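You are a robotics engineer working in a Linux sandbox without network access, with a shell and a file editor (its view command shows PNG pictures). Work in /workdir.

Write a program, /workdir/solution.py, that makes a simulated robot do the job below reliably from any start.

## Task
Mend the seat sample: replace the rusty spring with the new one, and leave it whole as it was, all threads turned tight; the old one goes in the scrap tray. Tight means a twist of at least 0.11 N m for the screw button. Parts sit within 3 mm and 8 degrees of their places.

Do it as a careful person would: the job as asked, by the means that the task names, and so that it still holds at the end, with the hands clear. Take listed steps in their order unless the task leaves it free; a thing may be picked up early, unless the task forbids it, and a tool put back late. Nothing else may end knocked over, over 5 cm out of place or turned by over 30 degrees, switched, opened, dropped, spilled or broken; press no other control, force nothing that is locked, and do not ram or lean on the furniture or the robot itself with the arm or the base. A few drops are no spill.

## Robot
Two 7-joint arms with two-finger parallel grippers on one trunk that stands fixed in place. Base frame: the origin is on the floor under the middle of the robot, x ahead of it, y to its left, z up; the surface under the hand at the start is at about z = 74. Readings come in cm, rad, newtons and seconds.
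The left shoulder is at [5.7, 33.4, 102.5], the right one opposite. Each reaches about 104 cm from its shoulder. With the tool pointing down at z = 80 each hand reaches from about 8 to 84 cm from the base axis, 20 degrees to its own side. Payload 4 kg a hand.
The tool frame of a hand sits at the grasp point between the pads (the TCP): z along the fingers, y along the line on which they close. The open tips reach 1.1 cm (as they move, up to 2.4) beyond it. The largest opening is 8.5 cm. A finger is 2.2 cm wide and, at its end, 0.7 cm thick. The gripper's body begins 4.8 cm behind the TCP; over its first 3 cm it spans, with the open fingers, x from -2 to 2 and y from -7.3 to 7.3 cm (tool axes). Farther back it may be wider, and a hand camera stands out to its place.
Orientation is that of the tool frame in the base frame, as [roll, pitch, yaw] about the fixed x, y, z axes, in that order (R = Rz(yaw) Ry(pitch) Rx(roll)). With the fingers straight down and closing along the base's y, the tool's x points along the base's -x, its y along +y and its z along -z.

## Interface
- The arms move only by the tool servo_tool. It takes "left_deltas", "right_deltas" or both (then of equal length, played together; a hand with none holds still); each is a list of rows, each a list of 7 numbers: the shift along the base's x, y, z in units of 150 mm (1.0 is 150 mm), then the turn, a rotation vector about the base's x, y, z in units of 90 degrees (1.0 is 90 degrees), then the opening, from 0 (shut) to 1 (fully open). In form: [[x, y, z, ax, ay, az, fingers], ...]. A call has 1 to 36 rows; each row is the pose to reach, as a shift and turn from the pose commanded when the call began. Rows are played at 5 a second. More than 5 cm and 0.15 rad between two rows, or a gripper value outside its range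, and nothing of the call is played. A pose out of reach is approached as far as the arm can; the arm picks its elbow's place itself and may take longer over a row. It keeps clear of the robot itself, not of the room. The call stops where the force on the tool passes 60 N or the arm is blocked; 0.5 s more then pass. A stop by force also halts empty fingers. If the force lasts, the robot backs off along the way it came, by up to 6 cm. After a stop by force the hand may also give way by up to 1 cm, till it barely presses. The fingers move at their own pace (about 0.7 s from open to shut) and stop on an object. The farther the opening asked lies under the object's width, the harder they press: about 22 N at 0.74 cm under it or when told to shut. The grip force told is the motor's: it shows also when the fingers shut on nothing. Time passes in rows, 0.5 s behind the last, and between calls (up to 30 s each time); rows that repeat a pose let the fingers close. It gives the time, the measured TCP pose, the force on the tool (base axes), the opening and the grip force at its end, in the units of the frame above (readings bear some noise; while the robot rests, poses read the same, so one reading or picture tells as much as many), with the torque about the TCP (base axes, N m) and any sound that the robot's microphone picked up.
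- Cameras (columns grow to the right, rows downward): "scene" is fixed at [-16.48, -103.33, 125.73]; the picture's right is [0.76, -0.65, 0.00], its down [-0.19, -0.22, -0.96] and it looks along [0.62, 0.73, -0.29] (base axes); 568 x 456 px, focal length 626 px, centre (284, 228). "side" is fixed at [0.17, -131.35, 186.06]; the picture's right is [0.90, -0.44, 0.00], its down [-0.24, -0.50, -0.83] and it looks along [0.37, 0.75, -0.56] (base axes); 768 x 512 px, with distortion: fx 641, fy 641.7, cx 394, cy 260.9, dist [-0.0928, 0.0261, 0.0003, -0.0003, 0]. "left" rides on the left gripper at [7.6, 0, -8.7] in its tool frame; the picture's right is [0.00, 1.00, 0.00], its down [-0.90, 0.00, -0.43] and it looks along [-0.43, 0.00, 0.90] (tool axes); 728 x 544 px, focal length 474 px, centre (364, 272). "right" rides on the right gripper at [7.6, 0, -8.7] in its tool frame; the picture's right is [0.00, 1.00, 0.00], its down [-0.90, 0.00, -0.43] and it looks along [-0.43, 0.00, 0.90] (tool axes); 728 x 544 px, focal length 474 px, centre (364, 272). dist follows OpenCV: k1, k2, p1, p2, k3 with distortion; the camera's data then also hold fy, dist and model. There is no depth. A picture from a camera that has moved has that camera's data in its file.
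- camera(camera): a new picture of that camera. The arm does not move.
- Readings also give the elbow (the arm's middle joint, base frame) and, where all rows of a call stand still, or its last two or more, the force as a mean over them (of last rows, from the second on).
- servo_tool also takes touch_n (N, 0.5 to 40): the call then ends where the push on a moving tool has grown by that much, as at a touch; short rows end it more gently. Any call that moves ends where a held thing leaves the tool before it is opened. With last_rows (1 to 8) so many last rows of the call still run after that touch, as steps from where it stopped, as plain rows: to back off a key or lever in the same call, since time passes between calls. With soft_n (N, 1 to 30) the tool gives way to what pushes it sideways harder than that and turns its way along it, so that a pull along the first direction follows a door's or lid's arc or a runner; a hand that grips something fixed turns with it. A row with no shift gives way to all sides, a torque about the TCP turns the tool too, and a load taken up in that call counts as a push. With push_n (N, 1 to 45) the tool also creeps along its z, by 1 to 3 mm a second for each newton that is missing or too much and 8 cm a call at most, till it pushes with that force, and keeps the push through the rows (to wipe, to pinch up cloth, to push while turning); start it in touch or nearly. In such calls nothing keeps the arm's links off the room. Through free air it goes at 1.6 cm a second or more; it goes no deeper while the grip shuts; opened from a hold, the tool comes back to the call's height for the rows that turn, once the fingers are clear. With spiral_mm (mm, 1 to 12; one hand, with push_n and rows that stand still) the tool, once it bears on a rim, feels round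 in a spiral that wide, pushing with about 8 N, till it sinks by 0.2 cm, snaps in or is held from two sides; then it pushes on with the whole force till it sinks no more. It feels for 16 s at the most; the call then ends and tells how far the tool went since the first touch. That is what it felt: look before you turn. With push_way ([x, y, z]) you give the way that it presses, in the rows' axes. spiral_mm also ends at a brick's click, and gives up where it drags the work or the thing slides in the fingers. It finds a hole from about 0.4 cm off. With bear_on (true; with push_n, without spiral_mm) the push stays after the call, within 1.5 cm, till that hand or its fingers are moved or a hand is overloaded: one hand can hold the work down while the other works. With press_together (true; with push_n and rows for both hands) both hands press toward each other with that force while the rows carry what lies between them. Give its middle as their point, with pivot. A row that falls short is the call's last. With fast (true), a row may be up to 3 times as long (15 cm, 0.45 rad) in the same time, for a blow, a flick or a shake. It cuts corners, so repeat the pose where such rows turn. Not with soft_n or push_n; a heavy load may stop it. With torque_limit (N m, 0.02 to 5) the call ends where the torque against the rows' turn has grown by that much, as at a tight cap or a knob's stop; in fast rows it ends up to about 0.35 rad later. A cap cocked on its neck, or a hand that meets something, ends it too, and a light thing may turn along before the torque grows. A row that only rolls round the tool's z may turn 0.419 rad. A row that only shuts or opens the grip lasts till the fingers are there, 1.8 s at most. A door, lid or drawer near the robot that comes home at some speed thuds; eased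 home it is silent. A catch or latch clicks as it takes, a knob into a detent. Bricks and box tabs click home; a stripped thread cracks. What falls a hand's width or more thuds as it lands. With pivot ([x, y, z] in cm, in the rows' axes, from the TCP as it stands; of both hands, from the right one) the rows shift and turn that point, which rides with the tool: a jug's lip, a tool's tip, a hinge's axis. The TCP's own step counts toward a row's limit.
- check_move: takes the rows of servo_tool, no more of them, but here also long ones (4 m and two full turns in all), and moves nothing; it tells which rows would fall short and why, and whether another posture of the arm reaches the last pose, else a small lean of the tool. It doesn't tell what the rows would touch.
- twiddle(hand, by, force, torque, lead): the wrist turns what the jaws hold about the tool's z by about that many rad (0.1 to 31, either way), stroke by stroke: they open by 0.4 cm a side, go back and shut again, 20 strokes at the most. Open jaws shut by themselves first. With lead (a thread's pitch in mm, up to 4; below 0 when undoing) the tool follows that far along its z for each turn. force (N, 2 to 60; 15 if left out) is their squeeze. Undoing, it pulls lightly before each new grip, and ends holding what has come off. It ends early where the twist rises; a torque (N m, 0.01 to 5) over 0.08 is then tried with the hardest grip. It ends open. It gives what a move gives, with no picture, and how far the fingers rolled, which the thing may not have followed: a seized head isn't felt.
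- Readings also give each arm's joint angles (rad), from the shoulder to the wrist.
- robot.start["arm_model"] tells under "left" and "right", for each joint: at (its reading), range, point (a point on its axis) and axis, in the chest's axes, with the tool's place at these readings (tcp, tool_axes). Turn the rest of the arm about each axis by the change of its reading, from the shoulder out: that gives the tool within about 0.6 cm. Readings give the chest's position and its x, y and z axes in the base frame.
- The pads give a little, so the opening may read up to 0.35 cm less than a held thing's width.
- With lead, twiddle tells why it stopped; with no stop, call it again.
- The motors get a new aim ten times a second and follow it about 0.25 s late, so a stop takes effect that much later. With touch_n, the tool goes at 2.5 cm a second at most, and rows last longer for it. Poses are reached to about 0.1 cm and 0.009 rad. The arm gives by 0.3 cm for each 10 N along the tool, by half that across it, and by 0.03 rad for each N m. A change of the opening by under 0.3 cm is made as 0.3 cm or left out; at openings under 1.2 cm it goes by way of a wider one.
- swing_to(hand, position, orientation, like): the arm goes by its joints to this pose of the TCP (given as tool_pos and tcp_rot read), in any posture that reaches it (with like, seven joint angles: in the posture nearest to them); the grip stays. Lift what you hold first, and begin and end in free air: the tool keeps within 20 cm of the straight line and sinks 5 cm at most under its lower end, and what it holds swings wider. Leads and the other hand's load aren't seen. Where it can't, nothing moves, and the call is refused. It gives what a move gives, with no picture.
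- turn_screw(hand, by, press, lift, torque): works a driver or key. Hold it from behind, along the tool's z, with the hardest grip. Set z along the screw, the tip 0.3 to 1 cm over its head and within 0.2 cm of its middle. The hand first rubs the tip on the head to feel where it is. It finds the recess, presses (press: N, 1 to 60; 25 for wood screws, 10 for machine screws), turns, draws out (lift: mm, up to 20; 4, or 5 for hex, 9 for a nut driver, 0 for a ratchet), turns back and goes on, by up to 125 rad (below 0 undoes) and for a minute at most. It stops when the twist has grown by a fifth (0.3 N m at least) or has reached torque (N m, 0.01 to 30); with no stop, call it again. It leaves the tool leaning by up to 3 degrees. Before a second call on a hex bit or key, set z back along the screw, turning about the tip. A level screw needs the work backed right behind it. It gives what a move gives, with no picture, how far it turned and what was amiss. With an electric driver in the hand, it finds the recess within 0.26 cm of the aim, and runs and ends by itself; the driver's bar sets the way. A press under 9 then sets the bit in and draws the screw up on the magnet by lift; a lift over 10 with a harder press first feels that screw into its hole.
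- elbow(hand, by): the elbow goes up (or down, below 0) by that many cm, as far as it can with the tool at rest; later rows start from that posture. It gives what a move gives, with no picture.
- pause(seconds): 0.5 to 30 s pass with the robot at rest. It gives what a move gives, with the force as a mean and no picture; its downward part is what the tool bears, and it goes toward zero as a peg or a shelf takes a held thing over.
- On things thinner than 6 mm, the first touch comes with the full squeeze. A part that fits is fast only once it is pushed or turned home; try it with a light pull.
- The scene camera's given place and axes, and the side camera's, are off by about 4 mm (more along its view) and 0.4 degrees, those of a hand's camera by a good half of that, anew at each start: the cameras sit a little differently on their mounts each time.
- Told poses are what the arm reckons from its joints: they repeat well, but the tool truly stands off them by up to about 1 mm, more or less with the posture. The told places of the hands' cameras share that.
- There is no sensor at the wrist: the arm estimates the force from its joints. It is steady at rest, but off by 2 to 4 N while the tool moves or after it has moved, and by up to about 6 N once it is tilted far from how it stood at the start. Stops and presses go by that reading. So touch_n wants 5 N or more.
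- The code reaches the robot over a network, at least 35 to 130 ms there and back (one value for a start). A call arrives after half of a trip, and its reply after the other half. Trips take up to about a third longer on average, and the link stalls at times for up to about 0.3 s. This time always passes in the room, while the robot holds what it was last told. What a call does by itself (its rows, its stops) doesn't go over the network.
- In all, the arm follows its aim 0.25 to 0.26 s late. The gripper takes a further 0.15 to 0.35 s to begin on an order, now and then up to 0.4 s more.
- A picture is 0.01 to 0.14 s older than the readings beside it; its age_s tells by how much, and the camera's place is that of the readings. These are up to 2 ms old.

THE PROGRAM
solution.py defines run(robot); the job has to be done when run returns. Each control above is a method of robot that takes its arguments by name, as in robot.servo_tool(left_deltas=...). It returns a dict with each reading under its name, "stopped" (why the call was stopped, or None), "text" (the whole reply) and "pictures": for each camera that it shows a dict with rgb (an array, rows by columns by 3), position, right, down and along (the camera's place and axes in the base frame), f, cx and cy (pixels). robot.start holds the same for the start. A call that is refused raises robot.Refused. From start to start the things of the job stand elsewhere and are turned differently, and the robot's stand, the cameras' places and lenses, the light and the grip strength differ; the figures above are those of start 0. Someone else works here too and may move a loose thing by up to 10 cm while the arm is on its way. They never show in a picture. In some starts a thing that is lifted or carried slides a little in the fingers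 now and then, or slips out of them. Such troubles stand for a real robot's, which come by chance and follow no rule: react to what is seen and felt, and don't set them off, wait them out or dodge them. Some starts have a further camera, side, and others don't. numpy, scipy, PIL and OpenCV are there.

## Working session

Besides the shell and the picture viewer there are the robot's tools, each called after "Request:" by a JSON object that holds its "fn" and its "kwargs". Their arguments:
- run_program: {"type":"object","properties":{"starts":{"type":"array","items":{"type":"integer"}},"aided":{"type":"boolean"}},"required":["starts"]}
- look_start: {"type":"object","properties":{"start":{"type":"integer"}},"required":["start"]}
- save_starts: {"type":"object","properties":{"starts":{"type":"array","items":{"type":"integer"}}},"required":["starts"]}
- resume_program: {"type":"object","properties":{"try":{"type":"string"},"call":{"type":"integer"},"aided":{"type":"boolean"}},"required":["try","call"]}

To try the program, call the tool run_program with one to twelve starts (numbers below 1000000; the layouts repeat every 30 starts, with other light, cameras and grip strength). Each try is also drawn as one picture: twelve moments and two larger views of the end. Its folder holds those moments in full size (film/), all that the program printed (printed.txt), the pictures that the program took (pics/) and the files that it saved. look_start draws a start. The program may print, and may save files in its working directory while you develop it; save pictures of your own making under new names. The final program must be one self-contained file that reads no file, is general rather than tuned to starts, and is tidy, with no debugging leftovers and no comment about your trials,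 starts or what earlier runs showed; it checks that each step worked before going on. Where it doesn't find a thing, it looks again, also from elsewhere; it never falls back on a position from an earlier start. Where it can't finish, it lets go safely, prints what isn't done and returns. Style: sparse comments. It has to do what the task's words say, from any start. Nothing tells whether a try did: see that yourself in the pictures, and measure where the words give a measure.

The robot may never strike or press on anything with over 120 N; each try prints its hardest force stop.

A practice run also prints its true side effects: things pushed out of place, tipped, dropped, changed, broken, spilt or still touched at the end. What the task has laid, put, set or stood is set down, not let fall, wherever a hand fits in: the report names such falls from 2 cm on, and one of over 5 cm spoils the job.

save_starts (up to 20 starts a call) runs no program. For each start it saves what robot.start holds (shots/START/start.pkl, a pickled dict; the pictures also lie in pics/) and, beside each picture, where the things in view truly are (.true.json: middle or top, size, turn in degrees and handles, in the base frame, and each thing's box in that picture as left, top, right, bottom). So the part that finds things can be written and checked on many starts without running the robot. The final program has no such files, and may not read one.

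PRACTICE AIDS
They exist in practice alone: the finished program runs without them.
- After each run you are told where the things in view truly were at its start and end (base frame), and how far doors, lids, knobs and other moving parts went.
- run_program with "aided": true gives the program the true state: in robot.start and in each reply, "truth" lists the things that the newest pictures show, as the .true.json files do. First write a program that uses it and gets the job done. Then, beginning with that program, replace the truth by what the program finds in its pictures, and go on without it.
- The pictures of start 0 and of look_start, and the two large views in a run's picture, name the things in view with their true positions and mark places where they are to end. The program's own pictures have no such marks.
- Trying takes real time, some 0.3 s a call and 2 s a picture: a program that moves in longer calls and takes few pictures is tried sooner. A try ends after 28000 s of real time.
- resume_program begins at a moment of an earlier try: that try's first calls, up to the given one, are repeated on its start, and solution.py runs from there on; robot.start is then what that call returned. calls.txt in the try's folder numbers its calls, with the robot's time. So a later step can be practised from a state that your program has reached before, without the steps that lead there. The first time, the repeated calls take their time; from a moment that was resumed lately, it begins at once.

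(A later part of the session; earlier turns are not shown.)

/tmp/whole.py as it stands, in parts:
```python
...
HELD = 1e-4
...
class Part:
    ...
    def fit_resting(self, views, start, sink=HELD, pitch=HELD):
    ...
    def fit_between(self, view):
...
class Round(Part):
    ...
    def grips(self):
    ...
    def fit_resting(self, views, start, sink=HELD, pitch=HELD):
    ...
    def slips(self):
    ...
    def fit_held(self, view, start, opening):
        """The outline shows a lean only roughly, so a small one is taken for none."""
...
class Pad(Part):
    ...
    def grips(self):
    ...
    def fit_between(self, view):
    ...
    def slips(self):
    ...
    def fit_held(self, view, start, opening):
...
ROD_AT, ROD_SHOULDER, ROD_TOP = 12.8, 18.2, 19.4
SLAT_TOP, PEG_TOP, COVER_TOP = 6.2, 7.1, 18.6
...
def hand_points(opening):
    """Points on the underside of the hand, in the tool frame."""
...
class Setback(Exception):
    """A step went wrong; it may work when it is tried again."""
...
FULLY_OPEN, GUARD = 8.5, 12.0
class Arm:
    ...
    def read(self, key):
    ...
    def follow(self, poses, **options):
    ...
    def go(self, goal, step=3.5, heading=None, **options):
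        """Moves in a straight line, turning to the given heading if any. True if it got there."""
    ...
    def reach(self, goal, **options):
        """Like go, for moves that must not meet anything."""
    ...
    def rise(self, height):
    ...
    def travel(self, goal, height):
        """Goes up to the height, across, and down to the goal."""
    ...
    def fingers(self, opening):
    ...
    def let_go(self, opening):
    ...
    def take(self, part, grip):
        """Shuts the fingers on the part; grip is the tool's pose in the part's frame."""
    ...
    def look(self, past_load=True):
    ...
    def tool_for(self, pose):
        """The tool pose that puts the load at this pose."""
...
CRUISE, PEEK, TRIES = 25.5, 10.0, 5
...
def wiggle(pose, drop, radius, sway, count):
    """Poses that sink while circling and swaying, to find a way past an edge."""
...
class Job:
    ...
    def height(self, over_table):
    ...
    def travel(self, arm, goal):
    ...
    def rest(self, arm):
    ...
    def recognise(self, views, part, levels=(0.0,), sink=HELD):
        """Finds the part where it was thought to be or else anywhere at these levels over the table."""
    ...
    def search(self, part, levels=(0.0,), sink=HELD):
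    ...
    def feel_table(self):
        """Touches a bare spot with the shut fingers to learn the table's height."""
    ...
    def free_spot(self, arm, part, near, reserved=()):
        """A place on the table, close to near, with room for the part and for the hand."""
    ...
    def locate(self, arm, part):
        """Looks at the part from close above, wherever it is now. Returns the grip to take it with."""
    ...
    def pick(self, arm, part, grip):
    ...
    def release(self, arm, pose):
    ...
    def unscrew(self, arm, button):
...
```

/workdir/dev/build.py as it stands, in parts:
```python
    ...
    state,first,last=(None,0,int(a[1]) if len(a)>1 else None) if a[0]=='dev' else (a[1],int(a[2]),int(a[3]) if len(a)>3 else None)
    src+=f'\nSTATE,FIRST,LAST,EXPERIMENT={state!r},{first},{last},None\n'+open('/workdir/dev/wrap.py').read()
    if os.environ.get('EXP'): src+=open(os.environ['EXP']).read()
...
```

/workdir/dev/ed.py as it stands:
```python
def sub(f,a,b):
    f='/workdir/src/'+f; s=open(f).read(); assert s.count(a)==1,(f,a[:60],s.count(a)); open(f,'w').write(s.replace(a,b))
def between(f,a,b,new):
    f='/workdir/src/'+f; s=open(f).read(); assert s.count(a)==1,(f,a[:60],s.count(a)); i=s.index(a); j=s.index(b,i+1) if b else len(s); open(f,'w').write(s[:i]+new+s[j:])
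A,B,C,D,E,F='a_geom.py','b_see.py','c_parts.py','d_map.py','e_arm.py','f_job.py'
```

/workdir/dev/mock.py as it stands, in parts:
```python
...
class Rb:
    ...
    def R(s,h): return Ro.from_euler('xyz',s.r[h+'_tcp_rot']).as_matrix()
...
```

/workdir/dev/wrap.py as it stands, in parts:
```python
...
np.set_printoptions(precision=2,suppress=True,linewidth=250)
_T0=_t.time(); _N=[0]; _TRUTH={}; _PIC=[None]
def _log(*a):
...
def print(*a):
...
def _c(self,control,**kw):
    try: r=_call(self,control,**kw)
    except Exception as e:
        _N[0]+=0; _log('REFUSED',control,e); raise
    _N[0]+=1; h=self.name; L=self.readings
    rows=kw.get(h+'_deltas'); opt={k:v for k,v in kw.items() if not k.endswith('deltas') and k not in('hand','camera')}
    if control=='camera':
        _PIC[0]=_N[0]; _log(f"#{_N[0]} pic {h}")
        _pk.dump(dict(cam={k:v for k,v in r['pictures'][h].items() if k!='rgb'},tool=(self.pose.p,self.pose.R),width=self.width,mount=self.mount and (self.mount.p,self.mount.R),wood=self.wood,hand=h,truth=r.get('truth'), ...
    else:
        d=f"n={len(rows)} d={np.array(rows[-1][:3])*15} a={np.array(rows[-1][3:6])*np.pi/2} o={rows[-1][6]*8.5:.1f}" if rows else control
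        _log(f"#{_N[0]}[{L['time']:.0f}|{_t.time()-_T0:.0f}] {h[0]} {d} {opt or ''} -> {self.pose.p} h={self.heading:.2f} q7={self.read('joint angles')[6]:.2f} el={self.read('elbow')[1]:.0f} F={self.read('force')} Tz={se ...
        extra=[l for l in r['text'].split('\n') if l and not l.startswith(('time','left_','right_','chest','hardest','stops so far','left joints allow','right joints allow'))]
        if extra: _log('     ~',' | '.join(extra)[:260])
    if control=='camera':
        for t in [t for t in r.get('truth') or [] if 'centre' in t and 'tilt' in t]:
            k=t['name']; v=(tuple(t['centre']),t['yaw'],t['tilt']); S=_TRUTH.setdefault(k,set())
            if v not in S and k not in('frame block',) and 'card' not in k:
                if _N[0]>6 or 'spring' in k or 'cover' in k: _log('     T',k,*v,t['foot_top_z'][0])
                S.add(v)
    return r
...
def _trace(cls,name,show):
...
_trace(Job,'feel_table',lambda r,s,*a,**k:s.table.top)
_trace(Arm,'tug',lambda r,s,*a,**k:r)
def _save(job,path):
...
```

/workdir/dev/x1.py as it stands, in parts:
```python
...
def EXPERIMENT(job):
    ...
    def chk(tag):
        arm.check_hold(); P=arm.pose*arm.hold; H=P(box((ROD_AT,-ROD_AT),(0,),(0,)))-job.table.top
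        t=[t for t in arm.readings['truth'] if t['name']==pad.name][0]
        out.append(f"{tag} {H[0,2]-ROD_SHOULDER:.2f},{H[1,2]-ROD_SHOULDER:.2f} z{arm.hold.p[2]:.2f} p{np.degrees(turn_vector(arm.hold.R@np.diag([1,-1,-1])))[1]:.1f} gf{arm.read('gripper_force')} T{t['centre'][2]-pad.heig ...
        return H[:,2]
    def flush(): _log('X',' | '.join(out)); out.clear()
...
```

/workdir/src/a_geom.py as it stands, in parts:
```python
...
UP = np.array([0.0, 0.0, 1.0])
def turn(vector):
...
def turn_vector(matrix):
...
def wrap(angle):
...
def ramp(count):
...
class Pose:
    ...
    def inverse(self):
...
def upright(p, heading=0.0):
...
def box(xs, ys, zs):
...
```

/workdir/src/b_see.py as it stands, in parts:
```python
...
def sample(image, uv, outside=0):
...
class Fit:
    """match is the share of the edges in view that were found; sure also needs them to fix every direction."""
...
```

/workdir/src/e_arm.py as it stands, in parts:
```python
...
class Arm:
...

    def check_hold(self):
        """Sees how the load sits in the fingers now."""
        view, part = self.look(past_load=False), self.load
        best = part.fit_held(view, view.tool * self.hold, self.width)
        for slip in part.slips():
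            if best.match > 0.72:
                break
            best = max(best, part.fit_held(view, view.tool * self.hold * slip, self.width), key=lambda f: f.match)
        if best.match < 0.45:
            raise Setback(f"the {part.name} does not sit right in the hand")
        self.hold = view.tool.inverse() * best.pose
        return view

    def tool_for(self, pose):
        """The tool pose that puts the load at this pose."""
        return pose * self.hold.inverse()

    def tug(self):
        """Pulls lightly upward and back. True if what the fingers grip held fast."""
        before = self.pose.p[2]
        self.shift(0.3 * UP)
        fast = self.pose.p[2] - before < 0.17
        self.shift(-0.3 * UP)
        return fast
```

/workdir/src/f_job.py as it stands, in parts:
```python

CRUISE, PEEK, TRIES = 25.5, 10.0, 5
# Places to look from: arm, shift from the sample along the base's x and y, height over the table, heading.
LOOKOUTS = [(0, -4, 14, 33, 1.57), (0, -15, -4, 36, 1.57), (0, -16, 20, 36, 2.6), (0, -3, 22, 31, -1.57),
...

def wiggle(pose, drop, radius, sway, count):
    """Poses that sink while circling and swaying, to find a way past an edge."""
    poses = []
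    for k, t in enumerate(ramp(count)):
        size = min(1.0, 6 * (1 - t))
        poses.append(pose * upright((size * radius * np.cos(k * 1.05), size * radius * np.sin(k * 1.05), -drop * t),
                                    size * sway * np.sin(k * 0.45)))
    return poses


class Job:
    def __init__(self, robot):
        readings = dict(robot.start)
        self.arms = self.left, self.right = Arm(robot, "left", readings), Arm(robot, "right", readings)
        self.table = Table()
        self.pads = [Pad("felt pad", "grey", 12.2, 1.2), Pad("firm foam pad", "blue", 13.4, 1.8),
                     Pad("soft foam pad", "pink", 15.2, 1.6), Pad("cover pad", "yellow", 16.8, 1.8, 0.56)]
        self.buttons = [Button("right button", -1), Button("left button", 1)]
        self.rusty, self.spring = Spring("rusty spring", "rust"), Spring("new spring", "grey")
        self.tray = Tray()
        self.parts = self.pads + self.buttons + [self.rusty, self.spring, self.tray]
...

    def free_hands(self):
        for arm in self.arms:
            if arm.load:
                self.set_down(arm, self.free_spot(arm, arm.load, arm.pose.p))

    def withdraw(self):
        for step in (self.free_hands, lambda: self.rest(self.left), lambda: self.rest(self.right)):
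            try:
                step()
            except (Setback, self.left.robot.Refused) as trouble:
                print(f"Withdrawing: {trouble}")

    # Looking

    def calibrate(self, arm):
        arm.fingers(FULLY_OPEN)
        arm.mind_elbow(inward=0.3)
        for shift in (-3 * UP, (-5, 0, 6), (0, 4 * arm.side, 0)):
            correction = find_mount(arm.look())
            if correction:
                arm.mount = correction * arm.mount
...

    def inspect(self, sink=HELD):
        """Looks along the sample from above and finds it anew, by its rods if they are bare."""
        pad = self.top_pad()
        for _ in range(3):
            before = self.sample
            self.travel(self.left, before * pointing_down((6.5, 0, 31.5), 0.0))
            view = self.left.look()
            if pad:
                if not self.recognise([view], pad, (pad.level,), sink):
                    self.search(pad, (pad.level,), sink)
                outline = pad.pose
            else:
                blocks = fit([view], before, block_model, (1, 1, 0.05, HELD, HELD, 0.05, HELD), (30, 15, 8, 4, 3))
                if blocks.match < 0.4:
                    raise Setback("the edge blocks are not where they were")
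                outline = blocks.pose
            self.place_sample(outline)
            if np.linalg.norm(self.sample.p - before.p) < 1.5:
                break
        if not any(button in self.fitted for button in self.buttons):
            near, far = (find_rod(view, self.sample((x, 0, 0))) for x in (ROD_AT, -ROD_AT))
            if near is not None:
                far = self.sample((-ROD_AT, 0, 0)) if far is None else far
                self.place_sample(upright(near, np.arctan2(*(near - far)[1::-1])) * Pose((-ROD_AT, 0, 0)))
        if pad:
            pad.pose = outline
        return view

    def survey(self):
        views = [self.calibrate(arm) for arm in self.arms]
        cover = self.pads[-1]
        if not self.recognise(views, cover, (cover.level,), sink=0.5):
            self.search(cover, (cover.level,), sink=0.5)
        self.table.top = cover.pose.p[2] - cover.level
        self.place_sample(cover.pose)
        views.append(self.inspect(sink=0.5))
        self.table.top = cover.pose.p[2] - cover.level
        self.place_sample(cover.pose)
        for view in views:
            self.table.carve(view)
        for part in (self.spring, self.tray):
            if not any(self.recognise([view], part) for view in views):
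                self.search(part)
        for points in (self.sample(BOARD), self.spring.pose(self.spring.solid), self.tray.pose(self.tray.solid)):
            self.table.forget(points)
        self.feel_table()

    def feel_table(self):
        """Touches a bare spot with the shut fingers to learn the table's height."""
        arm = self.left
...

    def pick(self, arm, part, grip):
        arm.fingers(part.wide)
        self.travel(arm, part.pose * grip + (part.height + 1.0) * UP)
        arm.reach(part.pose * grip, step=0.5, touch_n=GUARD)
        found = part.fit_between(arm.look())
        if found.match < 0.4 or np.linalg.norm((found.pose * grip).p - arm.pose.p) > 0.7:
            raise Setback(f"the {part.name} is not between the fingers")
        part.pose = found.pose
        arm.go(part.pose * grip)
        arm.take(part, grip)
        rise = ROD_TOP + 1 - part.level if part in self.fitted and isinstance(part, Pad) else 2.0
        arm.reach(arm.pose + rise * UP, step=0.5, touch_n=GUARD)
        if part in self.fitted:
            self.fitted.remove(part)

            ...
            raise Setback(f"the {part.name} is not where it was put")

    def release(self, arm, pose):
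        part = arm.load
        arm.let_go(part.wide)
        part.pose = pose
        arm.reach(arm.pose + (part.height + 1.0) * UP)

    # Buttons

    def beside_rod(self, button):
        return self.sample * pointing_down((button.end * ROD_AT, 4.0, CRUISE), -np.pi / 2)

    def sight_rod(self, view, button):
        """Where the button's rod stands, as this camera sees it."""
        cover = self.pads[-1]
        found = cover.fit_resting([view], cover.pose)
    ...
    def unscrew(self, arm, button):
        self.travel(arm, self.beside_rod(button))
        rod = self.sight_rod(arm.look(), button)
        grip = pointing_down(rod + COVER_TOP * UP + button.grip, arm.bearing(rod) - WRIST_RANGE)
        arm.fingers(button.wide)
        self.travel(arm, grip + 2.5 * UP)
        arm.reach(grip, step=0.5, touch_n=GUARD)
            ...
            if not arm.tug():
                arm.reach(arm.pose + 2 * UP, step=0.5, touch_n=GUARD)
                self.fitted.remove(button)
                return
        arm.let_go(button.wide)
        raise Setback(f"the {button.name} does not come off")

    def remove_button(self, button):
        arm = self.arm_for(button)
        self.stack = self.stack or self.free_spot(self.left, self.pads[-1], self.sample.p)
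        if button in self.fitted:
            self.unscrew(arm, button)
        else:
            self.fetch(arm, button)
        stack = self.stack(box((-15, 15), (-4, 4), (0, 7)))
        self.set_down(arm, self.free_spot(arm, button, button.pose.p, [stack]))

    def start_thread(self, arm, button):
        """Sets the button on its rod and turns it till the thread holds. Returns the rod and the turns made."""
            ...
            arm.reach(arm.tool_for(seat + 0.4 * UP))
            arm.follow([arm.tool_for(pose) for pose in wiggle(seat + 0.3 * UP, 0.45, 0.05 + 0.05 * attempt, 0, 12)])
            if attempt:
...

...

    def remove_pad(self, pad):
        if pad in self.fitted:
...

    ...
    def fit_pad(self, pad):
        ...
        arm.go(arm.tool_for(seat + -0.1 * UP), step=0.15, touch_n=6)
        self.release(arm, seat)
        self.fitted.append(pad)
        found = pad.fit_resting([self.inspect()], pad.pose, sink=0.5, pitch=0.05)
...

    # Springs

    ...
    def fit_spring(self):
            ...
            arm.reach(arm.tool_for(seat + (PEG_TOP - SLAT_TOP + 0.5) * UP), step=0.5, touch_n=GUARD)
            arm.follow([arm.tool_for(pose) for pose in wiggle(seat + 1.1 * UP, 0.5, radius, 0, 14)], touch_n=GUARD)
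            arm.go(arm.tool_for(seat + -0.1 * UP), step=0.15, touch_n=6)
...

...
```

View /tmp/m.png

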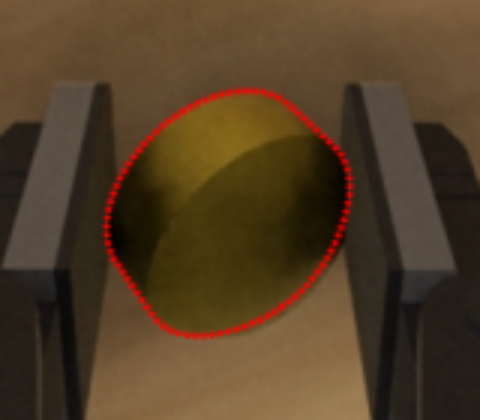

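```bash
cd /workdir; python3 - <<'E'
exec(open('/workdir/dev/ed.py').read())
sub(E,'''    def tug(self):''','''    def tool_over(self, pose):
        """Like tool_for, but higher by as much as the fingers would stand out below the load."""
        tool = self.tool_for(pose)
        return tool + max(0.0, pose.p[2] + 0.08 - tool(hand_points(self.width))[:, 2].min()) * UP

    def tug(self):''')
between(F,'''def wiggle(''','''

class Job''','''def wiggle(count):
    """Steps from 0 to 1, each with a small shift that over time covers the square from -1 to 1."""
    for k, t in enumerate(ramp(count)):
        yield t, min(1.0, 8 * (1 - t)) * np.sin(k * np.array([0.43, 1.26, 0.77]))


def circling(pose, drop, radius, count):
    """Poses that sink while they circle, to find a way past an edge."""
    return [pose + (*min(1.0, 6 * (1 - t)) * radius * np.array([np.cos(k), np.sin(k)]), -drop * t)
            for k, t in enumerate(ramp(count))]


def hole_heights(pose):
    return pose(box((ROD_AT, -ROD_AT), (0,), (0,)))[:, 2]


def stages(start, end):
    return list(np.linspace(start, end, 1 + int(np.ceil(abs(end - start) / STRIDE)))[1:])
''')
sub(F,'CRUISE, PEEK, TRIES = 25.5, 10.0, 5','CRUISE, PEEK, STRIDE, TRIES = 25.5, 10.0, 0.9, 6')
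sub(F,'wiggle(seat + 0.3 * UP, 0.45, 0.05 + 0.05 * attempt, 0, 12)','circling(seat + 0.3 * UP, 0.45, 0.05 * (attempt + 1), 12)')
sub(F,'wiggle(seat + 1.1 * UP, 0.5, radius, 0, 14)','circling(seat + 1.1 * UP, 0.5, radius, 14)')
between(F,'''    def free_hands(self):''','''    # Looking''','''    def parking(self, arm, part):
        if isinstance(part, Pad):
            return self.stack + (COVER_TOP - part.level - part.height) * UP
        reserved = [self.stack(box((-15, 15), (-4, 4), (0, 7)))]
        return self.free_spot(arm, part, arm.pose.p, reserved)

    def free_hands(self):
        for arm in self.arms:
            part = arm.load
            if part in self.fitted:
                seat = self.sample + part.level * UP if isinstance(part, Pad) else arm.pose * arm.hold
                self.settle(arm, seat)
            elif part:
                self.set_down(arm, self.parking(arm, part))

    def withdraw(self):
        for step in (self.free_hands, self.free_hands, lambda: self.rest(self.left), lambda: self.rest(self.right)):
            try:
                step()
            except (Setback, self.left.robot.Refused) as trouble:
                print(f"Withdrawing: {trouble}")

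''')
sub(F,'''            if pad:
                if not self.recognise([view], pad, (pad.level,), sink):
                    self.search(pad, (pad.level,), sink)
''','''            if pad:
                if not (self.hangs(view, pad) or self.recognise([view], pad, (pad.level,), sink)):
                    self.search(pad, (pad.level,), sink)
''')
sub(F,'''    def inspect(self, sink=HELD):''','''    def hangs(self, view, pad):
        """Whether the pad is stuck on the rods above its seat; if so, its pose is noted."""
        if any(button in self.fitted for button in self.buttons):
            return False
        best = Fit(None)
        for level in np.arange(pad.level, ROD_TOP + 1, 1.5):
            found = pad.fit_resting([view], self.sample + level * UP, sink=0.7, pitch=0.06)
            best = max(best, found, key=lambda f: f.sure)
            if best.sure > 0.8:
                break
        if best.sure > 0.6 and hole_heights(best.pose).max() > self.height(pad.level + 0.6):
            pad.pose = best.pose
            return True
        return False

    def inspect(self, sink=HELD):''')
between(F,'''    def pick(self, arm, part, grip):''','''    # Buttons''','''    def grasp(self, arm, part, grip):
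        arm.fingers(part.wide)
        self.travel(arm, part.pose * grip + (part.height + 1.0) * UP)
        arm.reach(part.pose * grip, step=0.5, touch_n=GUARD)
        found = part.fit_between(arm.look())
        if found.match < 0.4 or np.linalg.norm((found.pose * grip).p - arm.pose.p) > 0.7:
            raise Setback(f"the {part.name} is not between the fingers")
        part.pose = found.pose
        arm.go(part.pose * grip)
        arm.take(part, grip)

    def fetch(self, arm, part):
        self.grasp(arm, part, self.locate(arm, part))
        self.lift(arm)

    def lift(self, arm):
        part = arm.load
        if part in self.fitted:
            self.fitted.remove(part)
        arm.reach(arm.aim + 2 * UP, step=0.5, touch_n=GUARD)

    def set_down(self, arm, goal, hover=2.0):
        part = arm.load
        self.travel(arm, arm.tool_over(goal) + hover * UP)
        arm.see_hold()
        self.settle(arm, goal)
        arm.rise(arm.pose.p[2] + PEEK)
        if isinstance(part, Pad):
            arm.reach(goal * (part.grips()[0] + part.peek))
        if not self.recognise([arm.look()], part, ()) or np.linalg.norm(part.pose.p - goal.p) > 1.5:
            raise Setback(f"the {part.name} is not where it was put")

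    def settle(self, arm, pose):
        """Lowers the load until it rests at the pose, lets go and draws back."""
        part, tool = arm.load, arm.tool_over(pose)
        if arm.pose.p[2] > tool.p[2] + 0.6:
            arm.go(tool + 0.4 * UP, step=0.5, touch_n=GUARD)
        arm.go(tool + -0.1 * UP, step=0.15, touch_n=6)
        arm.let_go(part.wide)
        part.pose = pose
        arm.reach(arm.aim + (part.height + 1.0) * UP)

''')
sub(F,'''                arm.reach(arm.pose + 2 * UP, step=0.5, touch_n=GUARD)
                self.fitted.remove(button)
                return
''','''                return self.lift(arm)
''')
between(F,'''        self.stack = self.stack or self.free_spot''','''    def start_thread''','''        if button in self.fitted:
            self.unscrew(arm, button)
        else:
            self.fetch(arm, button)
        self.set_down(arm, self.parking(arm, button))

''')
sub(F,'''        self.feel_table()

''','''        self.feel_table()
        self.stack = self.free_spot(self.left, cover, self.sample.p)

''')
between(F,'''    def remove_pad(self, pad):''','''    # Springs''','''    def ease(self, level, size, count):
        """Brings the held pad level and onto the line of the rods at this height, wiggling it on the way."""
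        arm, poses = self.left, []
        start = hole_heights(arm.pose * arm.hold) - self.table.top
        for t, (x, y, sway) in wiggle(count):
            near, far = start + t * (level - start)
            pose = self.sample * upright((size * x, size * y, (near + far) / 2), 0.04 * size * sway)
            poses.append(arm.tool_for(pose * Pose(R=turn((0, (far - near) / (2 * ROD_AT), 0)))))
        arm.follow(poses, touch_n=GUARD)
        arm.check_hold()
        return hole_heights(arm.pose * arm.hold) - self.table.top

    def slide(self, levels):
        """Takes the held pad along the rods from level to level, and works it free where an end lags."""
        arm, pad = self.left, self.left.load
        for level in levels:
            way = np.sign(self.height(level) - hole_heights(arm.pose * arm.hold).mean())
            narrows = way < 0 and level == PAST_SHOULDER
            for size, count in [(0.1, 36), (0.12, 36), (0.14, 36), (0.1, 36)] if narrows else \\
                    [(0.0, 3), (0.07, 18), (0.12, 30), (0.2, 36)]:
                if (way * (level - self.ease(level, size, count)) < 0.27).all():
                    break
                slip = way * (arm.hold(pad.pinch)[2] - (pad.grip - pad.pinch)[2])
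                if slip > (0.5 if way > 0 else 1.1) or arm.hold.tilt > 0.25:
                    raise Setback(f"the {pad.name} sticks on the rods and slips in the fingers")
            else:
                raise Setback(f"the {pad.name} sticks on the rods")

    def grasp_on_rods(self, pad):
        self.inspect()
        self.grasp(self.left, pad, pad.grips()[0])
        return pad.pose.p[2] - self.table.top

    def remove_pad(self, pad):
        if pad in self.fitted:
            self.slide(stages(self.grasp_on_rods(pad), ROD_TOP + 0.5))
            self.lift(self.left)
        else:
            self.fetch(self.left, pad)
        self.set_down(self.left, self.parking(self.left, pad))

    def thread_pad(self, pad):
        """Brings the held pad's holes over the rods' tips and works it down past their shoulders."""
        arm = self.left
        self.travel(arm, arm.tool_for(self.sample + (ROD_TOP + 2.0) * UP))
        arm.check_hold()
        arm.reach(arm.tool_for(self.sample + (ROD_TOP + 0.6) * UP))
        arm.reach(arm.tool_for(self.sample + (ROD_TOP + 0.3) * UP))
        self.slide([ROD_TOP - 0.5, ROD_SHOULDER + 0.15, PAST_SHOULDER, PAST_SHOULDER - 0.5])
        self.fitted.append(pad)
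        return PAST_SHOULDER - 0.5

    def fit_pad(self, pad):
        if pad in self.fitted:
            level = self.grasp_on_rods(pad)
        else:
            self.fetch(self.left, pad)
            level = self.thread_pad(pad)
        lowest = pad.level + self.left.tool_over(self.sample).p[2] - self.left.tool_for(self.sample).p[2]
        self.slide(stages(level, lowest + 0.3) if level > lowest + 0.6 else [])
        self.settle(self.left, self.sample + pad.level * UP)
        self.inspect()
        if hole_heights(pad.pose).max() > self.height(pad.level + 0.3):
            raise Setback(f"the {pad.name} has not gone all the way down")

''')
sub(F,'''        self.release(arm, seat)
        found = spring''','''        self.settle(arm, seat)
        found = spring''')
sub(F,'''        arm.check_hold()
        for radius in''','''        arm.check_hold()
        if arm.hold.tilt > 0.1 or abs(arm.hold.p[0]) > 0.6:
            raise Setback("the new spring has shifted in the fingers")
        for radius in''')
sub(F,'''# Places to look from''','''PAST_SHOULDER = ROD_SHOULDER - 0.45
# Places to look from''')
between(E,'''    def check_hold(self):''','''    def tool_for''','''    def see_hold(self):
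        """Sees how the load sits in the fingers now. Returns the view, or None if that stays unclear."""
        view, part = self.look(past_load=False), self.load
        best = part.fit_held(view, view.tool * self.hold, self.width)
        for slip in part.slips():
            if best.match > 0.72:
                break
            best = max(best, part.fit_held(view, view.tool * self.hold * slip, self.width), key=lambda f: f.match)
        if best.match > 0.45:
            self.hold = view.tool.inverse() * best.pose
            return view

    def check_hold(self):
        view = self.see_hold()
        if not view:
            raise Setback(f"the {self.load.name} does not sit right in the hand")
        return view

''')
# dev wrapper: compact slide log + truth of held thing
s=open('/workdir/dev/wrap.py').read()
s=s.replace("_trace(Arm,'tug'","""_trace(Job,'ease',lambda r,s,l,z,c:f"{s.left.load.name[:4]} to {l:.2f} size {z} lag {r-l} slip {s.left.hold(s.left.load.pinch)[2]-(s.left.load.grip-s.left.load.pinch)[2]:.2f} pitch {np.degrees(turn_vector(s.left.hold.R@np.diag([1,-1,-1])))[1]:.1f} gf {s.left.read('gripper_force')}")
_trace(Job,'hangs',lambda r,s,*a:r)
_trace(Arm,'tug'""")
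s=s.replace("""    if control=='camera':
        for t in""","""    if self.load and r.get('truth'):
        key={'right button':'screw button','left button':'screw button'}.get(self.load.name,self.load.name)
        ts=[t for t in r['truth'] if t['name']==key and 'tilt' in t]
        if ts:
            t=min(ts,key=lambda t:np.linalg.norm(t['centre']-self.pose.p)); c=self.pose.inverse()(t['centre']); o=_HELD.get(h)
            if o is None or np.linalg.norm(c-o[0])>.3 or abs(t['tilt']-o[1])>3: _log('     H',key,c,'tilt',t['tilt'],'' if o is None else 'CHANGED'); _HELD[h]=(c,t['tilt'])
    else: _HELD[h]=None
    if control=='camera':
        for t in""").replace("_TRUTH={};","_TRUTH={}; _HELD={};")
open('/workdir/dev/wrap.py','w').write(s)
E
python3 dev/build.py dev; python3 dev/mock.py 0 2>&1 | tail; python3 dev/mock.py 6 0.1 1 2>&1 | tail -15; python3 - <<'E'
import pickle
d=pickle.load(open('/workdir/runs/015_start20/v186.pkl','rb')) if 0 else None
import glob
d=pickle.load(open(sorted(glob.glob('/workdir/runs/018_start0/v*.pkl'))[0],'rb')); print([t['name'] for t in d['truth']])
E
```

```text
1450 lines
mock done 995 840
Trying to take off the left button: the left button is not in the hand
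Trying to take off the firm foam pad: the firm foam pad is not between the fingers
Trying to put back the felt pad: the left hand met something on its way
Trying to screw on the right button: the right button is not in the hand
Trying to screw on the right button: the right button is not in the hand
Trying to screw on the right button: the sample is not where it was
Trying to screw on the right button: the right button is not in the hand
Trying to screw on the right button: the right button has shifted in the fingers
mock done 1171 1038
['frame block', 'frame block', 'seat slat', 'spring', 'spring', 'spring', 'spring', 'edge foam block', 'edge foam block', 'felt pad', 'firm foam pad', 'soft foam pad', 'cover pad', 'screw button', 'screw button', 'rusty spring']
```

Request:
{"fn": "run_program", "kwargs": {"starts": [0,3,6,9,10,13,17,24], "aided": true}}

```text
start 0: the program ran to its end; ended at 1046 s after 696 calls; force stops 0; side effects: none; picture: runs/019_start0/film.png
truly, at the start (base frame, cm): frame block middle [60.5, 21.3, 77.9], turned -90.0 degrees; frame block middle [60.5, -4.3, 77.9], turned -90.0 degrees; seat slat middle [60.5, 8.5, 80.1], turned -90.0 degrees; spring middle [60.5, 16.6, 83.2], turned -90.0 degrees; spring middle [58.0, 32.7, 77.0], turned 35.0 degrees; spring middle [60.5, 5.8, 83.2], turned -90.0 degrees; spring middle [60.5, 0.4, 83.2], turned -90.0 degrees; edge foam block middle [60.5, 21.3, 83.2], turned -90.0 degrees; edge foam block middle [60.5, -4.3, 83.2], turned -90.0 degrees; felt pad middle [60.5, 8.5, 86.8], turned -90.0 degrees; firm foam pad middle [60.5, 8.5, 88.3], turned -90.0 degrees; soft foam pad middle [60.5, 8.5, 90.0], turned -90.0 degrees; cover pad middle [60.5, 8.5, 91.7],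 turned -90.0 degrees; screw button middle [60.5, 21.3, 93.4], turned -90.0 degrees; screw button middle [60.5, -4.3, 93.4], turned -90.0 degrees; rusty spring middle [60.5, 11.2, 83.2], turned -90.0 degrees
truly, at the end (base frame, cm): frame block middle [60.5, 21.3, 77.9], turned -90.0 degrees; frame block middle [60.5, -4.3, 77.9], turned -90.0 degrees; seat slat middle [60.5, 8.5, 80.1], turned -90.0 degrees; spring middle [60.5, 16.6, 83.2], turned -90.0 degrees; spring middle [60.5, 11.3, 83.2], turned 105.0 degrees; spring middle [60.5, 5.8, 83.2], turned -90.0 degrees; spring middle [60.5, 0.4, 83.2], turned -90.0 degrees; edge foam block middle [60.6, 21.3, 83.2], turned -90.0 degrees; edge foam block middle [60.6, -4.3, 83.2], turned -90.0 degrees; felt pad middle [60.6, 8.6, 86.8], turned -90.0 degrees; firm foam pad middle [46.9, 8.9, 78.3], turned -90.0 degrees; soft foam pad middle [47.0, 8.7, 76.6], turned -90.0 degrees; cover pad middle [47.0, 8.9, 74.9], turned -90.0 degrees; screw button middle [61.0, -17.0, 74.9], turned -43.0 degrees; rusty spring middle [48.4, -18.2, 77.4], turned -100.0 degrees; scrap tray top [48.5, -18.5, 74.4], turned -90.0 degrees
Trying to take off the soft foam pad: the soft foam pad sticks on the rods and slips in the fingers
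Trying to put back the felt pad: the felt pad sticks on the rods
Trying to put back the firm foam pad: the firm foam pad sticks on the rods
Trying to put back the firm foam pad: the firm foam pad sticks on the rods
Trying to put back the firm foam pad: the firm foam pad sticks on the rods
Trying to put back the firm foam pad: the firm foam pad sticks on the rods
Trying to put back the firm foam pad: the firm foam pad sticks on the rods
Trying to put back the firm foam pad: the firm foam pad sticks on the rods
Not done: put back the firm foam pad; put back the soft foam pad; put back the cover pad; screw on the left button; screw on the right button

start 3: the program ran to its end; ended at 900 s after 637 calls; force stops 0; side effects: none; picture: runs/019_start3/film.png
truly, at the start (base frame, cm): frame block middle [60.5, 21.3, 77.9], turned -90.0 degrees; frame block middle [60.5, -4.3, 77.9], turned -90.0 degrees; seat slat middle [60.5, 8.5, 80.1], turned -90.0 degrees; spring middle [60.5, 16.6, 83.2], turned -90.0 degrees; spring middle [48.9, 10.2, 77.0], turned -30.0 degrees; spring middle [60.5, 5.8, 83.2], turned -90.0 degrees; spring middle [60.5, 0.4, 83.2], turned -90.0 degrees; edge foam block middle [60.5, 21.3, 83.2], turned -90.0 degrees; edge foam block middle [60.5, -4.3, 83.2], turned -90.0 degrees; felt pad middle [60.5, 8.5, 86.8], turned -90.0 degrees; firm foam pad middle [60.5, 8.5, 88.3], turned -90.0 degrees; soft foam pad middle [60.5, 8.5, 90.0], turned -90.0 degrees; cover pad middle [60.5, 8.5, 91.7], turned -90.0 degrees; screw button middle [60.5, 21.3, 93.4], turned -90.0 degrees; screw button middle [60.5, -4.3, 93.4], turned -90.0 degrees; rusty spring middle [60.5, 11.2, 83.2], turned -90.0 degrees
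truly, at the end (base frame, cm): frame block middle [60.5, 21.2, 77.9], turned -90.0 degrees; frame block middle [60.5, -4.3, 77.9], turned -90.0 degrees; seat slat middle [60.5, 8.4, 80.1], turned -90.0 degrees; spring middle [60.4, 16.5, 83.2], turned -90.0 degrees; spring middle [60.4, 11.0, 83.2], turned -20.0 degrees; spring middle [60.5, 5.7, 83.2], turned -90.0 degrees; spring middle [60.4, 0.3, 83.2], turned -90.0 degrees; edge foam block middle [60.4, 21.2, 83.2], turned -90.0 degrees; edge foam block middle [60.4, -4.3, 83.2], turned -90.0 degrees; felt pad middle [60.4, 8.6, 86.8], turned -90.0 degrees; firm foam pad middle [60.4, 8.6, 88.3], turned -90.0 degrees; soft foam pad middle [70.5, 16.1, 76.0], turned -81.0 degrees; cover pad middle [74.2, 21.1, 74.9], turned -75.0 degrees; screw button middle [53.0, 35.1, 74.9], turned 0.0 degrees; screw button middle [62.0, -17.9, 74.9], turned -43.0 degrees; rusty spring middle [48.8, -18.5, 77.4], turned -90.0 degrees
Trying to take off the soft foam pad: the soft foam pad sticks on the rods
Trying to take off the felt pad: the felt pad sticks on the rods and slips in the fingers
Trying to scrap the rusty spring: the left hand met something on its way
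Trying to put back the felt pad: the felt pad is not in the hand
Trying to put back the felt pad: the felt pad is not in the hand
Trying to put back the soft foam pad: the soft foam pad sticks on the rods
Trying to put back the soft foam pad: the soft foam pad is not in the hand
Trying to put back the soft foam pad: the left hand met something on its way
Trying to put back the soft foam pad: the left hand met something on its way
Trying to put back the soft foam pad: the left hand met something on its way
Trying to put back the soft foam pad: the left hand met something on its way
Not done: put back the soft foam pad; put back the cover pad; screw on the left button; screw on the right button

start 6: the program ran to its end; ended at 1457 s after 894 calls; force stops 0; side effects: none; picture: runs/019_start6/film.png
truly, at the start (base frame, cm): frame block middle [65.5, 31.3, 77.9], turned -90.0 degrees; frame block middle [65.5, 5.7, 77.9], turned -90.0 degrees; seat slat middle [65.5, 18.5, 80.1], turned -90.0 degrees; spring middle [65.5, 26.6, 83.2], turned -90.0 degrees; spring middle [76.0, 30.4, 77.0], turned 16.0 degrees; spring middle [65.5, 15.8, 83.2], turned -90.0 degrees; spring middle [65.5, 10.4, 83.2], turned -90.0 degrees; edge foam block middle [65.5, 31.3, 83.2], turned -90.0 degrees; edge foam block middle [65.5, 5.7, 83.2], turned -90.0 degrees; felt pad middle [65.5, 18.5, 86.8], turned -90.0 degrees; firm foam pad middle [65.5, 18.5, 88.3], turned -90.0 degrees; soft foam pad middle [65.5, 18.5, 90.0], turned -90.0 degrees; cover pad middle [65.5, 18.5, 91.7], turned -90.0 degrees; screw button middle [65.5, 31.3, 93.4], turned -90.0 degrees; screw button middle [65.5, 5.7, 93.4], turned -90.0 degrees; rusty spring middle [65.5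, 21.2, 83.2], turned -90.0 degrees
truly, at the end (base frame, cm): frame block middle [65.5, 31.3, 77.9], turned -90.0 degrees; frame block middle [65.4, 5.7, 77.9], turned -90.0 degrees; seat slat middle [65.5, 18.5, 80.1], turned -90.0 degrees; spring middle [65.5, 26.6, 83.1], turned -90.0 degrees; spring middle [65.5, 21.1, 83.1], turned 9.0 degrees; spring middle [65.5, 15.7, 83.1], turned -94.0 degrees; spring middle [65.5, 10.3, 83.1], turned -89.0 degrees; edge foam block middle [65.5, 31.3, 83.1], turned -90.0 degrees; edge foam block middle [65.5, 5.7, 83.1], turned -90.0 degrees; felt pad middle [65.4, 18.5, 86.7], turned -90.0 degrees; firm foam pad middle [65.4, 18.5, 88.2], turned -90.0 degrees; soft foam pad middle [65.4, 18.6, 89.9], turned -90.0 degrees; cover pad middle [65.4, 18.6, 91.6], turned -90.0 degrees; screw button middle [65.4, 31.4, 93.4], turned 105.0 degrees; screw button middle [65.4, 5.8, 93.4], turned 91.0 degrees; rusty spring middle [53.4, -8.4, 77.4], turned -89.0 degrees
Trying to take off the soft foam pad: the soft foam pad sticks on the rods and slips in the fingers
Trying to scrap the rusty spring: the left hand met something on its way
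Trying to put back the felt pad: the felt pad is not in the hand
Trying to put back the cover pad: the cover pad sticks on the rods
Trying to put back the cover pad: the cover pad sticks on the rods
Trying to put back the cover pad: the cover pad sticks on the rods
Trying to put back the cover pad: the cover pad sticks on the rods

start 9: the program ran to its end; ended at 1460 s after 966 calls; force stops 0; side effects: none; picture: runs/019_start9/film.png
truly, at the start (base frame, cm): frame block middle [60.5, 21.3, 77.9], turned -90.0 degrees; frame block middle [60.5, -4.3, 77.9], turned -90.0 degrees; seat slat middle [60.5, 8.5, 80.1], turned -90.0 degrees; spring middle [60.5, 16.6, 83.2], turned -90.0 degrees; spring middle [48.1, 7.4, 77.0], turned 60.0 degrees; spring middle [60.5, 5.8, 83.2], turned -90.0 degrees; spring middle [60.5, 0.4, 83.2], turned -90.0 degrees; edge foam block middle [60.5, 21.3, 83.2], turned -90.0 degrees; edge foam block middle [60.5, -4.3, 83.2], turned -90.0 degrees; felt pad middle [60.5, 8.5, 86.8], turned -90.0 degrees; firm foam pad middle [60.5, 8.5, 88.3], turned -90.0 degrees; soft foam pad middle [60.5, 8.5, 90.0], turned -90.0 degrees; cover pad middle [60.5, 8.5, 91.7], turned -90.0 degrees; screw button middle [60.5, 21.3, 93.4], turned -90.0 degrees; screw button middle [60.5, -4.3, 93.4], turned -90.0 degrees; rusty spring middle [60.5, 11.2, 83.2], turned -90.0 degrees
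truly, at the end (base frame, cm): frame block middle [60.6, 21.3, 77.9], turned -90.0 degrees; frame block middle [60.6, -4.3, 77.9], turned -90.0 degrees; seat slat middle [60.6, 8.5, 80.1], turned -90.0 degrees; spring middle [60.6, 16.7, 83.2], turned -90.0 degrees; spring middle [60.6, 11.3, 83.2], turned 50.0 degrees; spring middle [60.6, 5.8, 83.2], turned -90.0 degrees; spring middle [60.6, 0.4, 83.2], turned -90.0 degrees; edge foam block middle [60.6, 21.3, 83.2], turned -90.0 degrees; edge foam block middle [60.6, -4.3, 83.2], turned -90.0 degrees; felt pad middle [73.9, 19.0, 79.8], turned -90.0 degrees; firm foam pad middle [74.4, 19.0, 78.3], turned -90.0 degrees; soft foam pad middle [74.1, 19.0, 76.6], turned -90.0 degrees; cover pad middle [73.8, 19.0, 74.9], turned -90.0 degrees; screw button middle [52.0, 34.1, 74.9], turned -44.0 degrees; screw button middle [62.0, -18.0, 74.9], turned -84.0 degrees; rusty spring middle [48.4, -18.4, 77.4], turned -95.0 degrees
Trying to take off the soft foam pad: the soft foam pad sticks on the rods and slips in the fingers
Trying to take off the soft foam pad: the soft foam pad sticks on the rods and slips in the fingers
Trying to take off the firm foam pad: the firm foam pad sticks on the rods and slips in the fingers
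Trying to take off the firm foam pad: the firm foam pad sticks on the rods and slips in the fingers
Trying to take off the firm foam pad: the firm foam pad sticks on the rods
Trying to take off the firm foam pad: the firm foam pad sticks on the rods and slips in the fingers
Trying to take off the firm foam pad: the firm foam pad sticks on the rods and slips in the fingers
Trying to take off the felt pad: the felt pad sticks on the rods
Trying to take off the felt pad: the felt pad sticks on the rods and slips in the fingers
Trying to take off the felt pad: the felt pad sticks on the rods and slips in the fingers
Trying to scrap the rusty spring: the left hand met something on its way
Trying to put back the felt pad: the felt pad sticks on the rods
Trying to put back the felt pad: the felt pad sticks on the rods
Trying to put back the felt pad: the felt pad sticks on the rods and slips in the fingers
Trying to put back the felt pad: the felt pad sticks on the rods
Trying to put back the felt pad: the felt pad sticks on the rods and slips in the fingers
Trying to put back the felt pad: the felt pad sticks on the rods
Not done: put back the felt pad; put back the firm foam pad; put back the soft foam pad; put back the cover pad; screw on the left button; screw on the right button

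start 10: the program ran to its end; ended at 1416 s after 896 calls; force stops 0; side effects: none; picture: runs/019_start10/film.png
truly, at the start (base frame, cm): frame block middle [65.5, 21.3, 77.9], turned -90.0 degrees; frame block middle [65.5, -4.3, 77.9], turned -90.0 degrees; seat slat middle [65.5, 8.5, 80.1], turned -90.0 degrees; spring middle [65.5, 16.6, 83.2], turned -90.0 degrees; spring middle [57.1, 37.0, 77.0], turned 124.0 degrees; spring middle [65.5, 5.8, 83.2], turned -90.0 degrees; spring middle [65.5, 0.4, 83.2], turned -90.0 degrees; edge foam block middle [65.5, 21.3, 83.2], turned -90.0 degrees; edge foam block middle [65.5, -4.3, 83.2], turned -90.0 degrees; felt pad middle [65.5, 8.5, 86.8], turned -90.0 degrees; firm foam pad middle [65.5, 8.5, 88.3], turned -90.0 degrees; soft foam pad middle [65.5, 8.5, 90.0], turned -90.0 degrees; cover pad middle [65.5, 8.5, 91.7], turned -90.0 degrees; screw button middle [65.5, 21.3, 93.4], turned -90.0 degrees; screw button middle [65.5, -4.3, 93.4], turned -90.0 degrees; rusty spring middle [65.5, 11.2, 83.2], turned -90.0 degrees
truly, at the end (base frame, cm): frame block middle [65.5, 21.3, 77.9], turned -90.0 degrees; frame block middle [65.5, -4.3, 77.9], turned -90.0 degrees; seat slat middle [65.4, 8.5, 80.1], turned -90.0 degrees; spring middle [65.4, 16.6, 83.1], turned -90.0 degrees; spring middle [65.4, 11.3, 83.1], turned 125.0 degrees; spring middle [65.4, 5.8, 83.1], turned -90.0 degrees; spring middle [65.4, 0.4, 83.1], turned -90.0 degrees; edge foam block middle [65.5, 21.3, 83.1], turned -90.0 degrees; edge foam block middle [65.5, -4.3, 83.1], turned -90.0 degrees; felt pad middle [65.5, 8.5, 86.7], turned -90.0 degrees; firm foam pad middle [65.5, 8.4, 88.2], turned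 -90.0 degrees; soft foam pad middle [65.4, 8.4, 89.9], turned -90.0 degrees; cover pad middle [65.5, 8.4, 91.6], turned -90.0 degrees; screw button middle [65.5, 21.3, 93.4], turned 119.0 degrees; screw button middle [65.5, -4.3, 93.4], turned 5.0 degrees; rusty spring middle [53.7, -18.4, 77.4], turned -89.0 degrees
Trying to take off the soft foam pad: the soft foam pad sticks on the rods and slips in the fingers
Trying to put back the firm foam pad: the firm foam pad sticks on the rods
Trying to put back the firm foam pad: the firm foam pad sticks on the rods
Trying to screw on the right button: the right button has shifted in the fingers
Trying to screw on the right button: the right button has shifted in the fingers
Trying to screw on the right button: the right button has shifted in the fingers
Trying to screw on the right button: the right button has shifted in the fingers

start 13: the program ran to its end; ended at 1353 s after 807 calls; force stops 0; side effects: none; picture: runs/019_start13/film.png
truly, at the start (base frame, cm): frame block middle [55.5, 21.3, 77.9], turned -90.0 degrees; frame block middle [55.5, -4.3, 77.9], turned -90.0 degrees; seat slat middle [55.5, 8.5, 80.1], turned -90.0 degrees; spring middle [55.5, 16.6, 83.2], turned -90.0 degrees; spring middle [37.6, 14.2, 77.0], turned -128.0 degrees; spring middle [55.5, 5.8, 83.2], turned -90.0 degrees; spring middle [55.5, 0.4, 83.2], turned -90.0 degrees; edge foam block middle [55.5, 21.3, 83.2], turned -90.0 degrees; edge foam block middle [55.5, -4.3, 83.2], turned -90.0 degrees; felt pad middle [55.5, 8.5, 86.8], turned -90.0 degrees; firm foam pad middle [55.5, 8.5, 88.3], turned -90.0 degrees; soft foam pad middle [55.5, 8.5, 90.0], turned -90.0 degrees; cover pad middle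 [55.5, 8.5, 91.7], turned -90.0 degrees; screw button middle [55.5, 21.3, 93.4], turned -90.0 degrees; screw button middle [55.5, -4.3, 93.4], turned -90.0 degrees; rusty spring middle [55.5, 11.2, 83.2], turned -90.0 degrees
truly, at the end (base frame, cm): frame block middle [55.3, 21.3, 77.9], turned -90.0 degrees; frame block middle [55.5, -4.3, 77.9], turned -90.0 degrees; seat slat middle [55.4, 8.5, 80.1], turned -90.0 degrees; spring middle [55.4, 16.6, 83.1], turned -90.0 degrees; spring middle [55.4, 11.2, 83.1], turned -117.0 degrees; spring middle [55.4, 5.8, 83.1], turned -90.0 degrees; spring middle [55.5, 0.4, 83.1], turned -90.0 degrees; edge foam block middle [55.4, 21.3, 83.1], turned -90.0 degrees; edge foam block middle [55.5, -4.3, 83.1], turned -90.0 degrees; felt pad middle [55.5, 8.4, 86.7], turned -90.0 degrees; firm foam pad middle [55.4, 8.5, 88.2], turned -90.0 degrees; soft foam pad middle [55.3, 8.5, 89.9], turned -90.0 degrees; cover pad middle [55.4, 8.4, 91.6], turned -89.0 degrees; screw button middle [55.3, 21.3, 93.4], turned 16.0 degrees; screw button middle [55.5, -4.3, 93.4], turned -50.0 degrees; rusty spring middle [43.5, -17.3, 77.4], turned -100.0 degrees
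Trying to put back the felt pad: the felt pad does not sit right in the hand
Trying to put back the felt pad: the felt pad is not in the hand
Trying to put back the felt pad: the felt pad sticks on the rods
Trying to put back the cover pad: the cover pad sticks on the rods
Trying to put back the cover pad: the cover pad sticks on the rods
Trying to screw on the left button: the left button has shifted in the fingers

start 17: the program ran to its end; ended at 1323 s after 851 calls; force stops 0; side effects: none; picture: runs/019_start17/film.png
truly, at the start (base frame, cm): frame block middle [60.5, 21.3, 77.9], turned -90.0 degrees; frame block middle [60.5, -4.3, 77.9], turned -90.0 degrees; seat slat middle [60.5, 8.5, 80.1], turned -90.0 degrees; spring middle [60.5, 16.6, 83.2], turned -90.0 degrees; spring middle [50.0, 29.2, 77.0], turned 113.0 degrees; spring middle [60.5, 5.8, 83.2], turned -90.0 degrees; spring middle [60.5, 0.4, 83.2], turned -90.0 degrees; edge foam block middle [60.5, 21.3, 83.2], turned -90.0 degrees; edge foam block middle [60.5, -4.3, 83.2], turned -90.0 degrees; felt pad middle [60.5, 8.5, 86.8], turned -90.0 degrees; firm foam pad middle [60.5, 8.5, 88.3], turned -90.0 degrees; soft foam pad middle [60.5, 8.5, 90.0], turned -90.0 degrees; cover pad middle [60.5, 8.5, 91.7], turned -90.0 degrees; screw button middle [60.5, 21.3, 93.4], turned -90.0 degrees; screw button middle [60.5, -4.3, 93.4], turned -90.0 degrees; rusty spring middle [60.5, 11.2, 83.2], turned -90.0 degrees
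truly, at the end (base frame, cm): frame block middle [61.7, 21.3, 77.9], turned -92.0 degrees; frame block middle [60.7, -4.2, 77.9], turned -92.0 degrees; seat slat middle [61.2, 8.6, 80.1], turned -92.0 degrees; spring middle [61.5, 16.7, 83.2], turned -94.0 degrees; spring middle [61.4, 11.2, 83.2], turned 120.0 degrees; spring middle [61.2, 5.9, 83.2], turned -92.0 degrees; spring middle [60.9, 0.4, 83.2], turned -92.0 degrees; edge foam block middle [61.7, 21.5, 83.2], turned -92.0 degrees; edge foam block middle [60.7, -4.2, 83.2], turned -94.0 degrees; felt pad middle [61.2, 8.6, 86.8], turned -92.0 degrees; firm foam pad middle [61.2, 8.6, 88.3], turned -92.0 degrees; soft foam pad middle [61.2, 8.6, 90.0], turned -92.0 degrees; cover pad middle [47.0, 7.9, 74.9], turned -90.0 degrees; screw button middle [64.0, 33.9, 74.9], turned -1.0 degrees; screw button middle [61.0, -17.0, 74.9], turned -42.0 degrees; rusty spring middle [48.8, -18.7, 77.4], turned -101.0 degrees
Trying to put back the soft foam pad: the soft foam pad is not in the hand
Trying to put back the soft foam pad: the soft foam pad is nowhere to be seen
Trying to put back the soft foam pad: the soft foam pad is nowhere to be seen
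Trying to put back the soft foam pad: the soft foam pad does not stay put
Trying to put back the soft foam pad: the soft foam pad does not stay put
Trying to put back the soft foam pad: the soft foam pad does not stay put
Not done: put back the soft foam pad; put back the cover pad; screw on the left button; screw on the right button

start 24: the program ran to its end; ended at 1402 s after 842 calls; force stops 0; side effects: none; picture: runs/019_start24/film.png
truly, at the start (base frame, cm): frame block middle [60.5, 21.3, 77.9], turned -90.0 degrees; frame block middle [60.5, -4.3, 77.9], turned -90.0 degrees; seat slat middle [60.5, 8.5, 80.1], turned -90.0 degrees; spring middle [60.5, 16.6, 83.2], turned -90.0 degrees; spring middle [46.8, 14.1, 77.0], turned 64.0 degrees; spring middle [60.5, 5.8, 83.2], turned -90.0 degrees; spring middle [60.5, 0.4, 83.2], turned -90.0 degrees; edge foam block middle [60.5, 21.3, 83.2], turned -90.0 degrees; edge foam block middle [60.5, -4.3, 83.2], turned -90.0 degrees; felt pad middle [60.5, 8.5, 86.8], turned -90.0 degrees; firm foam pad middle [60.5, 8.5, 88.3], turned -90.0 degrees; soft foam pad middle [60.5, 8.5, 90.0], turned -90.0 degrees; cover pad middle [60.5, 8.5, 91.7], turned -90.0 degrees; screw button middle [60.5, 21.3, 93.4], turned -90.0 degrees; screw button middle [60.5, -4.3, 93.4], turned -90.0 degrees; rusty spring middle [60.5, 11.2, 83.2], turned -90.0 degrees
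truly, at the end (base frame, cm): frame block middle [60.5, 21.2, 77.9], turned -90.0 degrees; frame block middle [60.5, -4.4, 77.9], turned -90.0 degrees; seat slat middle [60.5, 8.4, 80.1], turned -90.0 degrees; spring middle [60.5, 16.6, 83.1], turned -90.0 degrees; spring middle [60.5, 11.2, 83.1], turned 104.0 degrees; spring middle [60.5, 5.7, 83.1], turned -90.0 degrees; spring middle [60.5, 0.3, 83.1], turned -90.0 degrees; edge foam block middle [60.6, 21.2, 83.1], turned -90.0 degrees; edge foam block middle [60.5, -4.4, 83.1], turned -90.0 degrees; felt pad middle [60.4, 8.4, 86.7], turned -90.0 degrees; firm foam pad middle [60.4, 8.4, 88.2], turned -90.0 degrees; soft foam pad middle [60.4, 8.5, 89.9], turned -90.0 degrees; cover pad middle [60.4, 8.6, 91.6], turned -90.0 degrees; screw button middle [60.5, 21.3, 93.4], turned 13.0 degrees; screw button middle [60.5, -4.3, 93.4], turned -97.0 degrees; rusty spring middle [48.4, -18.3, 77.4], turned -97.0 degrees
Trying to take off the soft foam pad: the soft foam pad sticks on the rods
Trying to take off the soft foam pad: the soft foam pad sticks on the rods
Trying to take off the felt pad: the felt pad sticks on the rods and slips in the fingers
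Trying to take off the felt pad: the felt pad sticks on the rods and slips in the fingers
Trying to scrap the rusty spring: the left hand met something on its way
```

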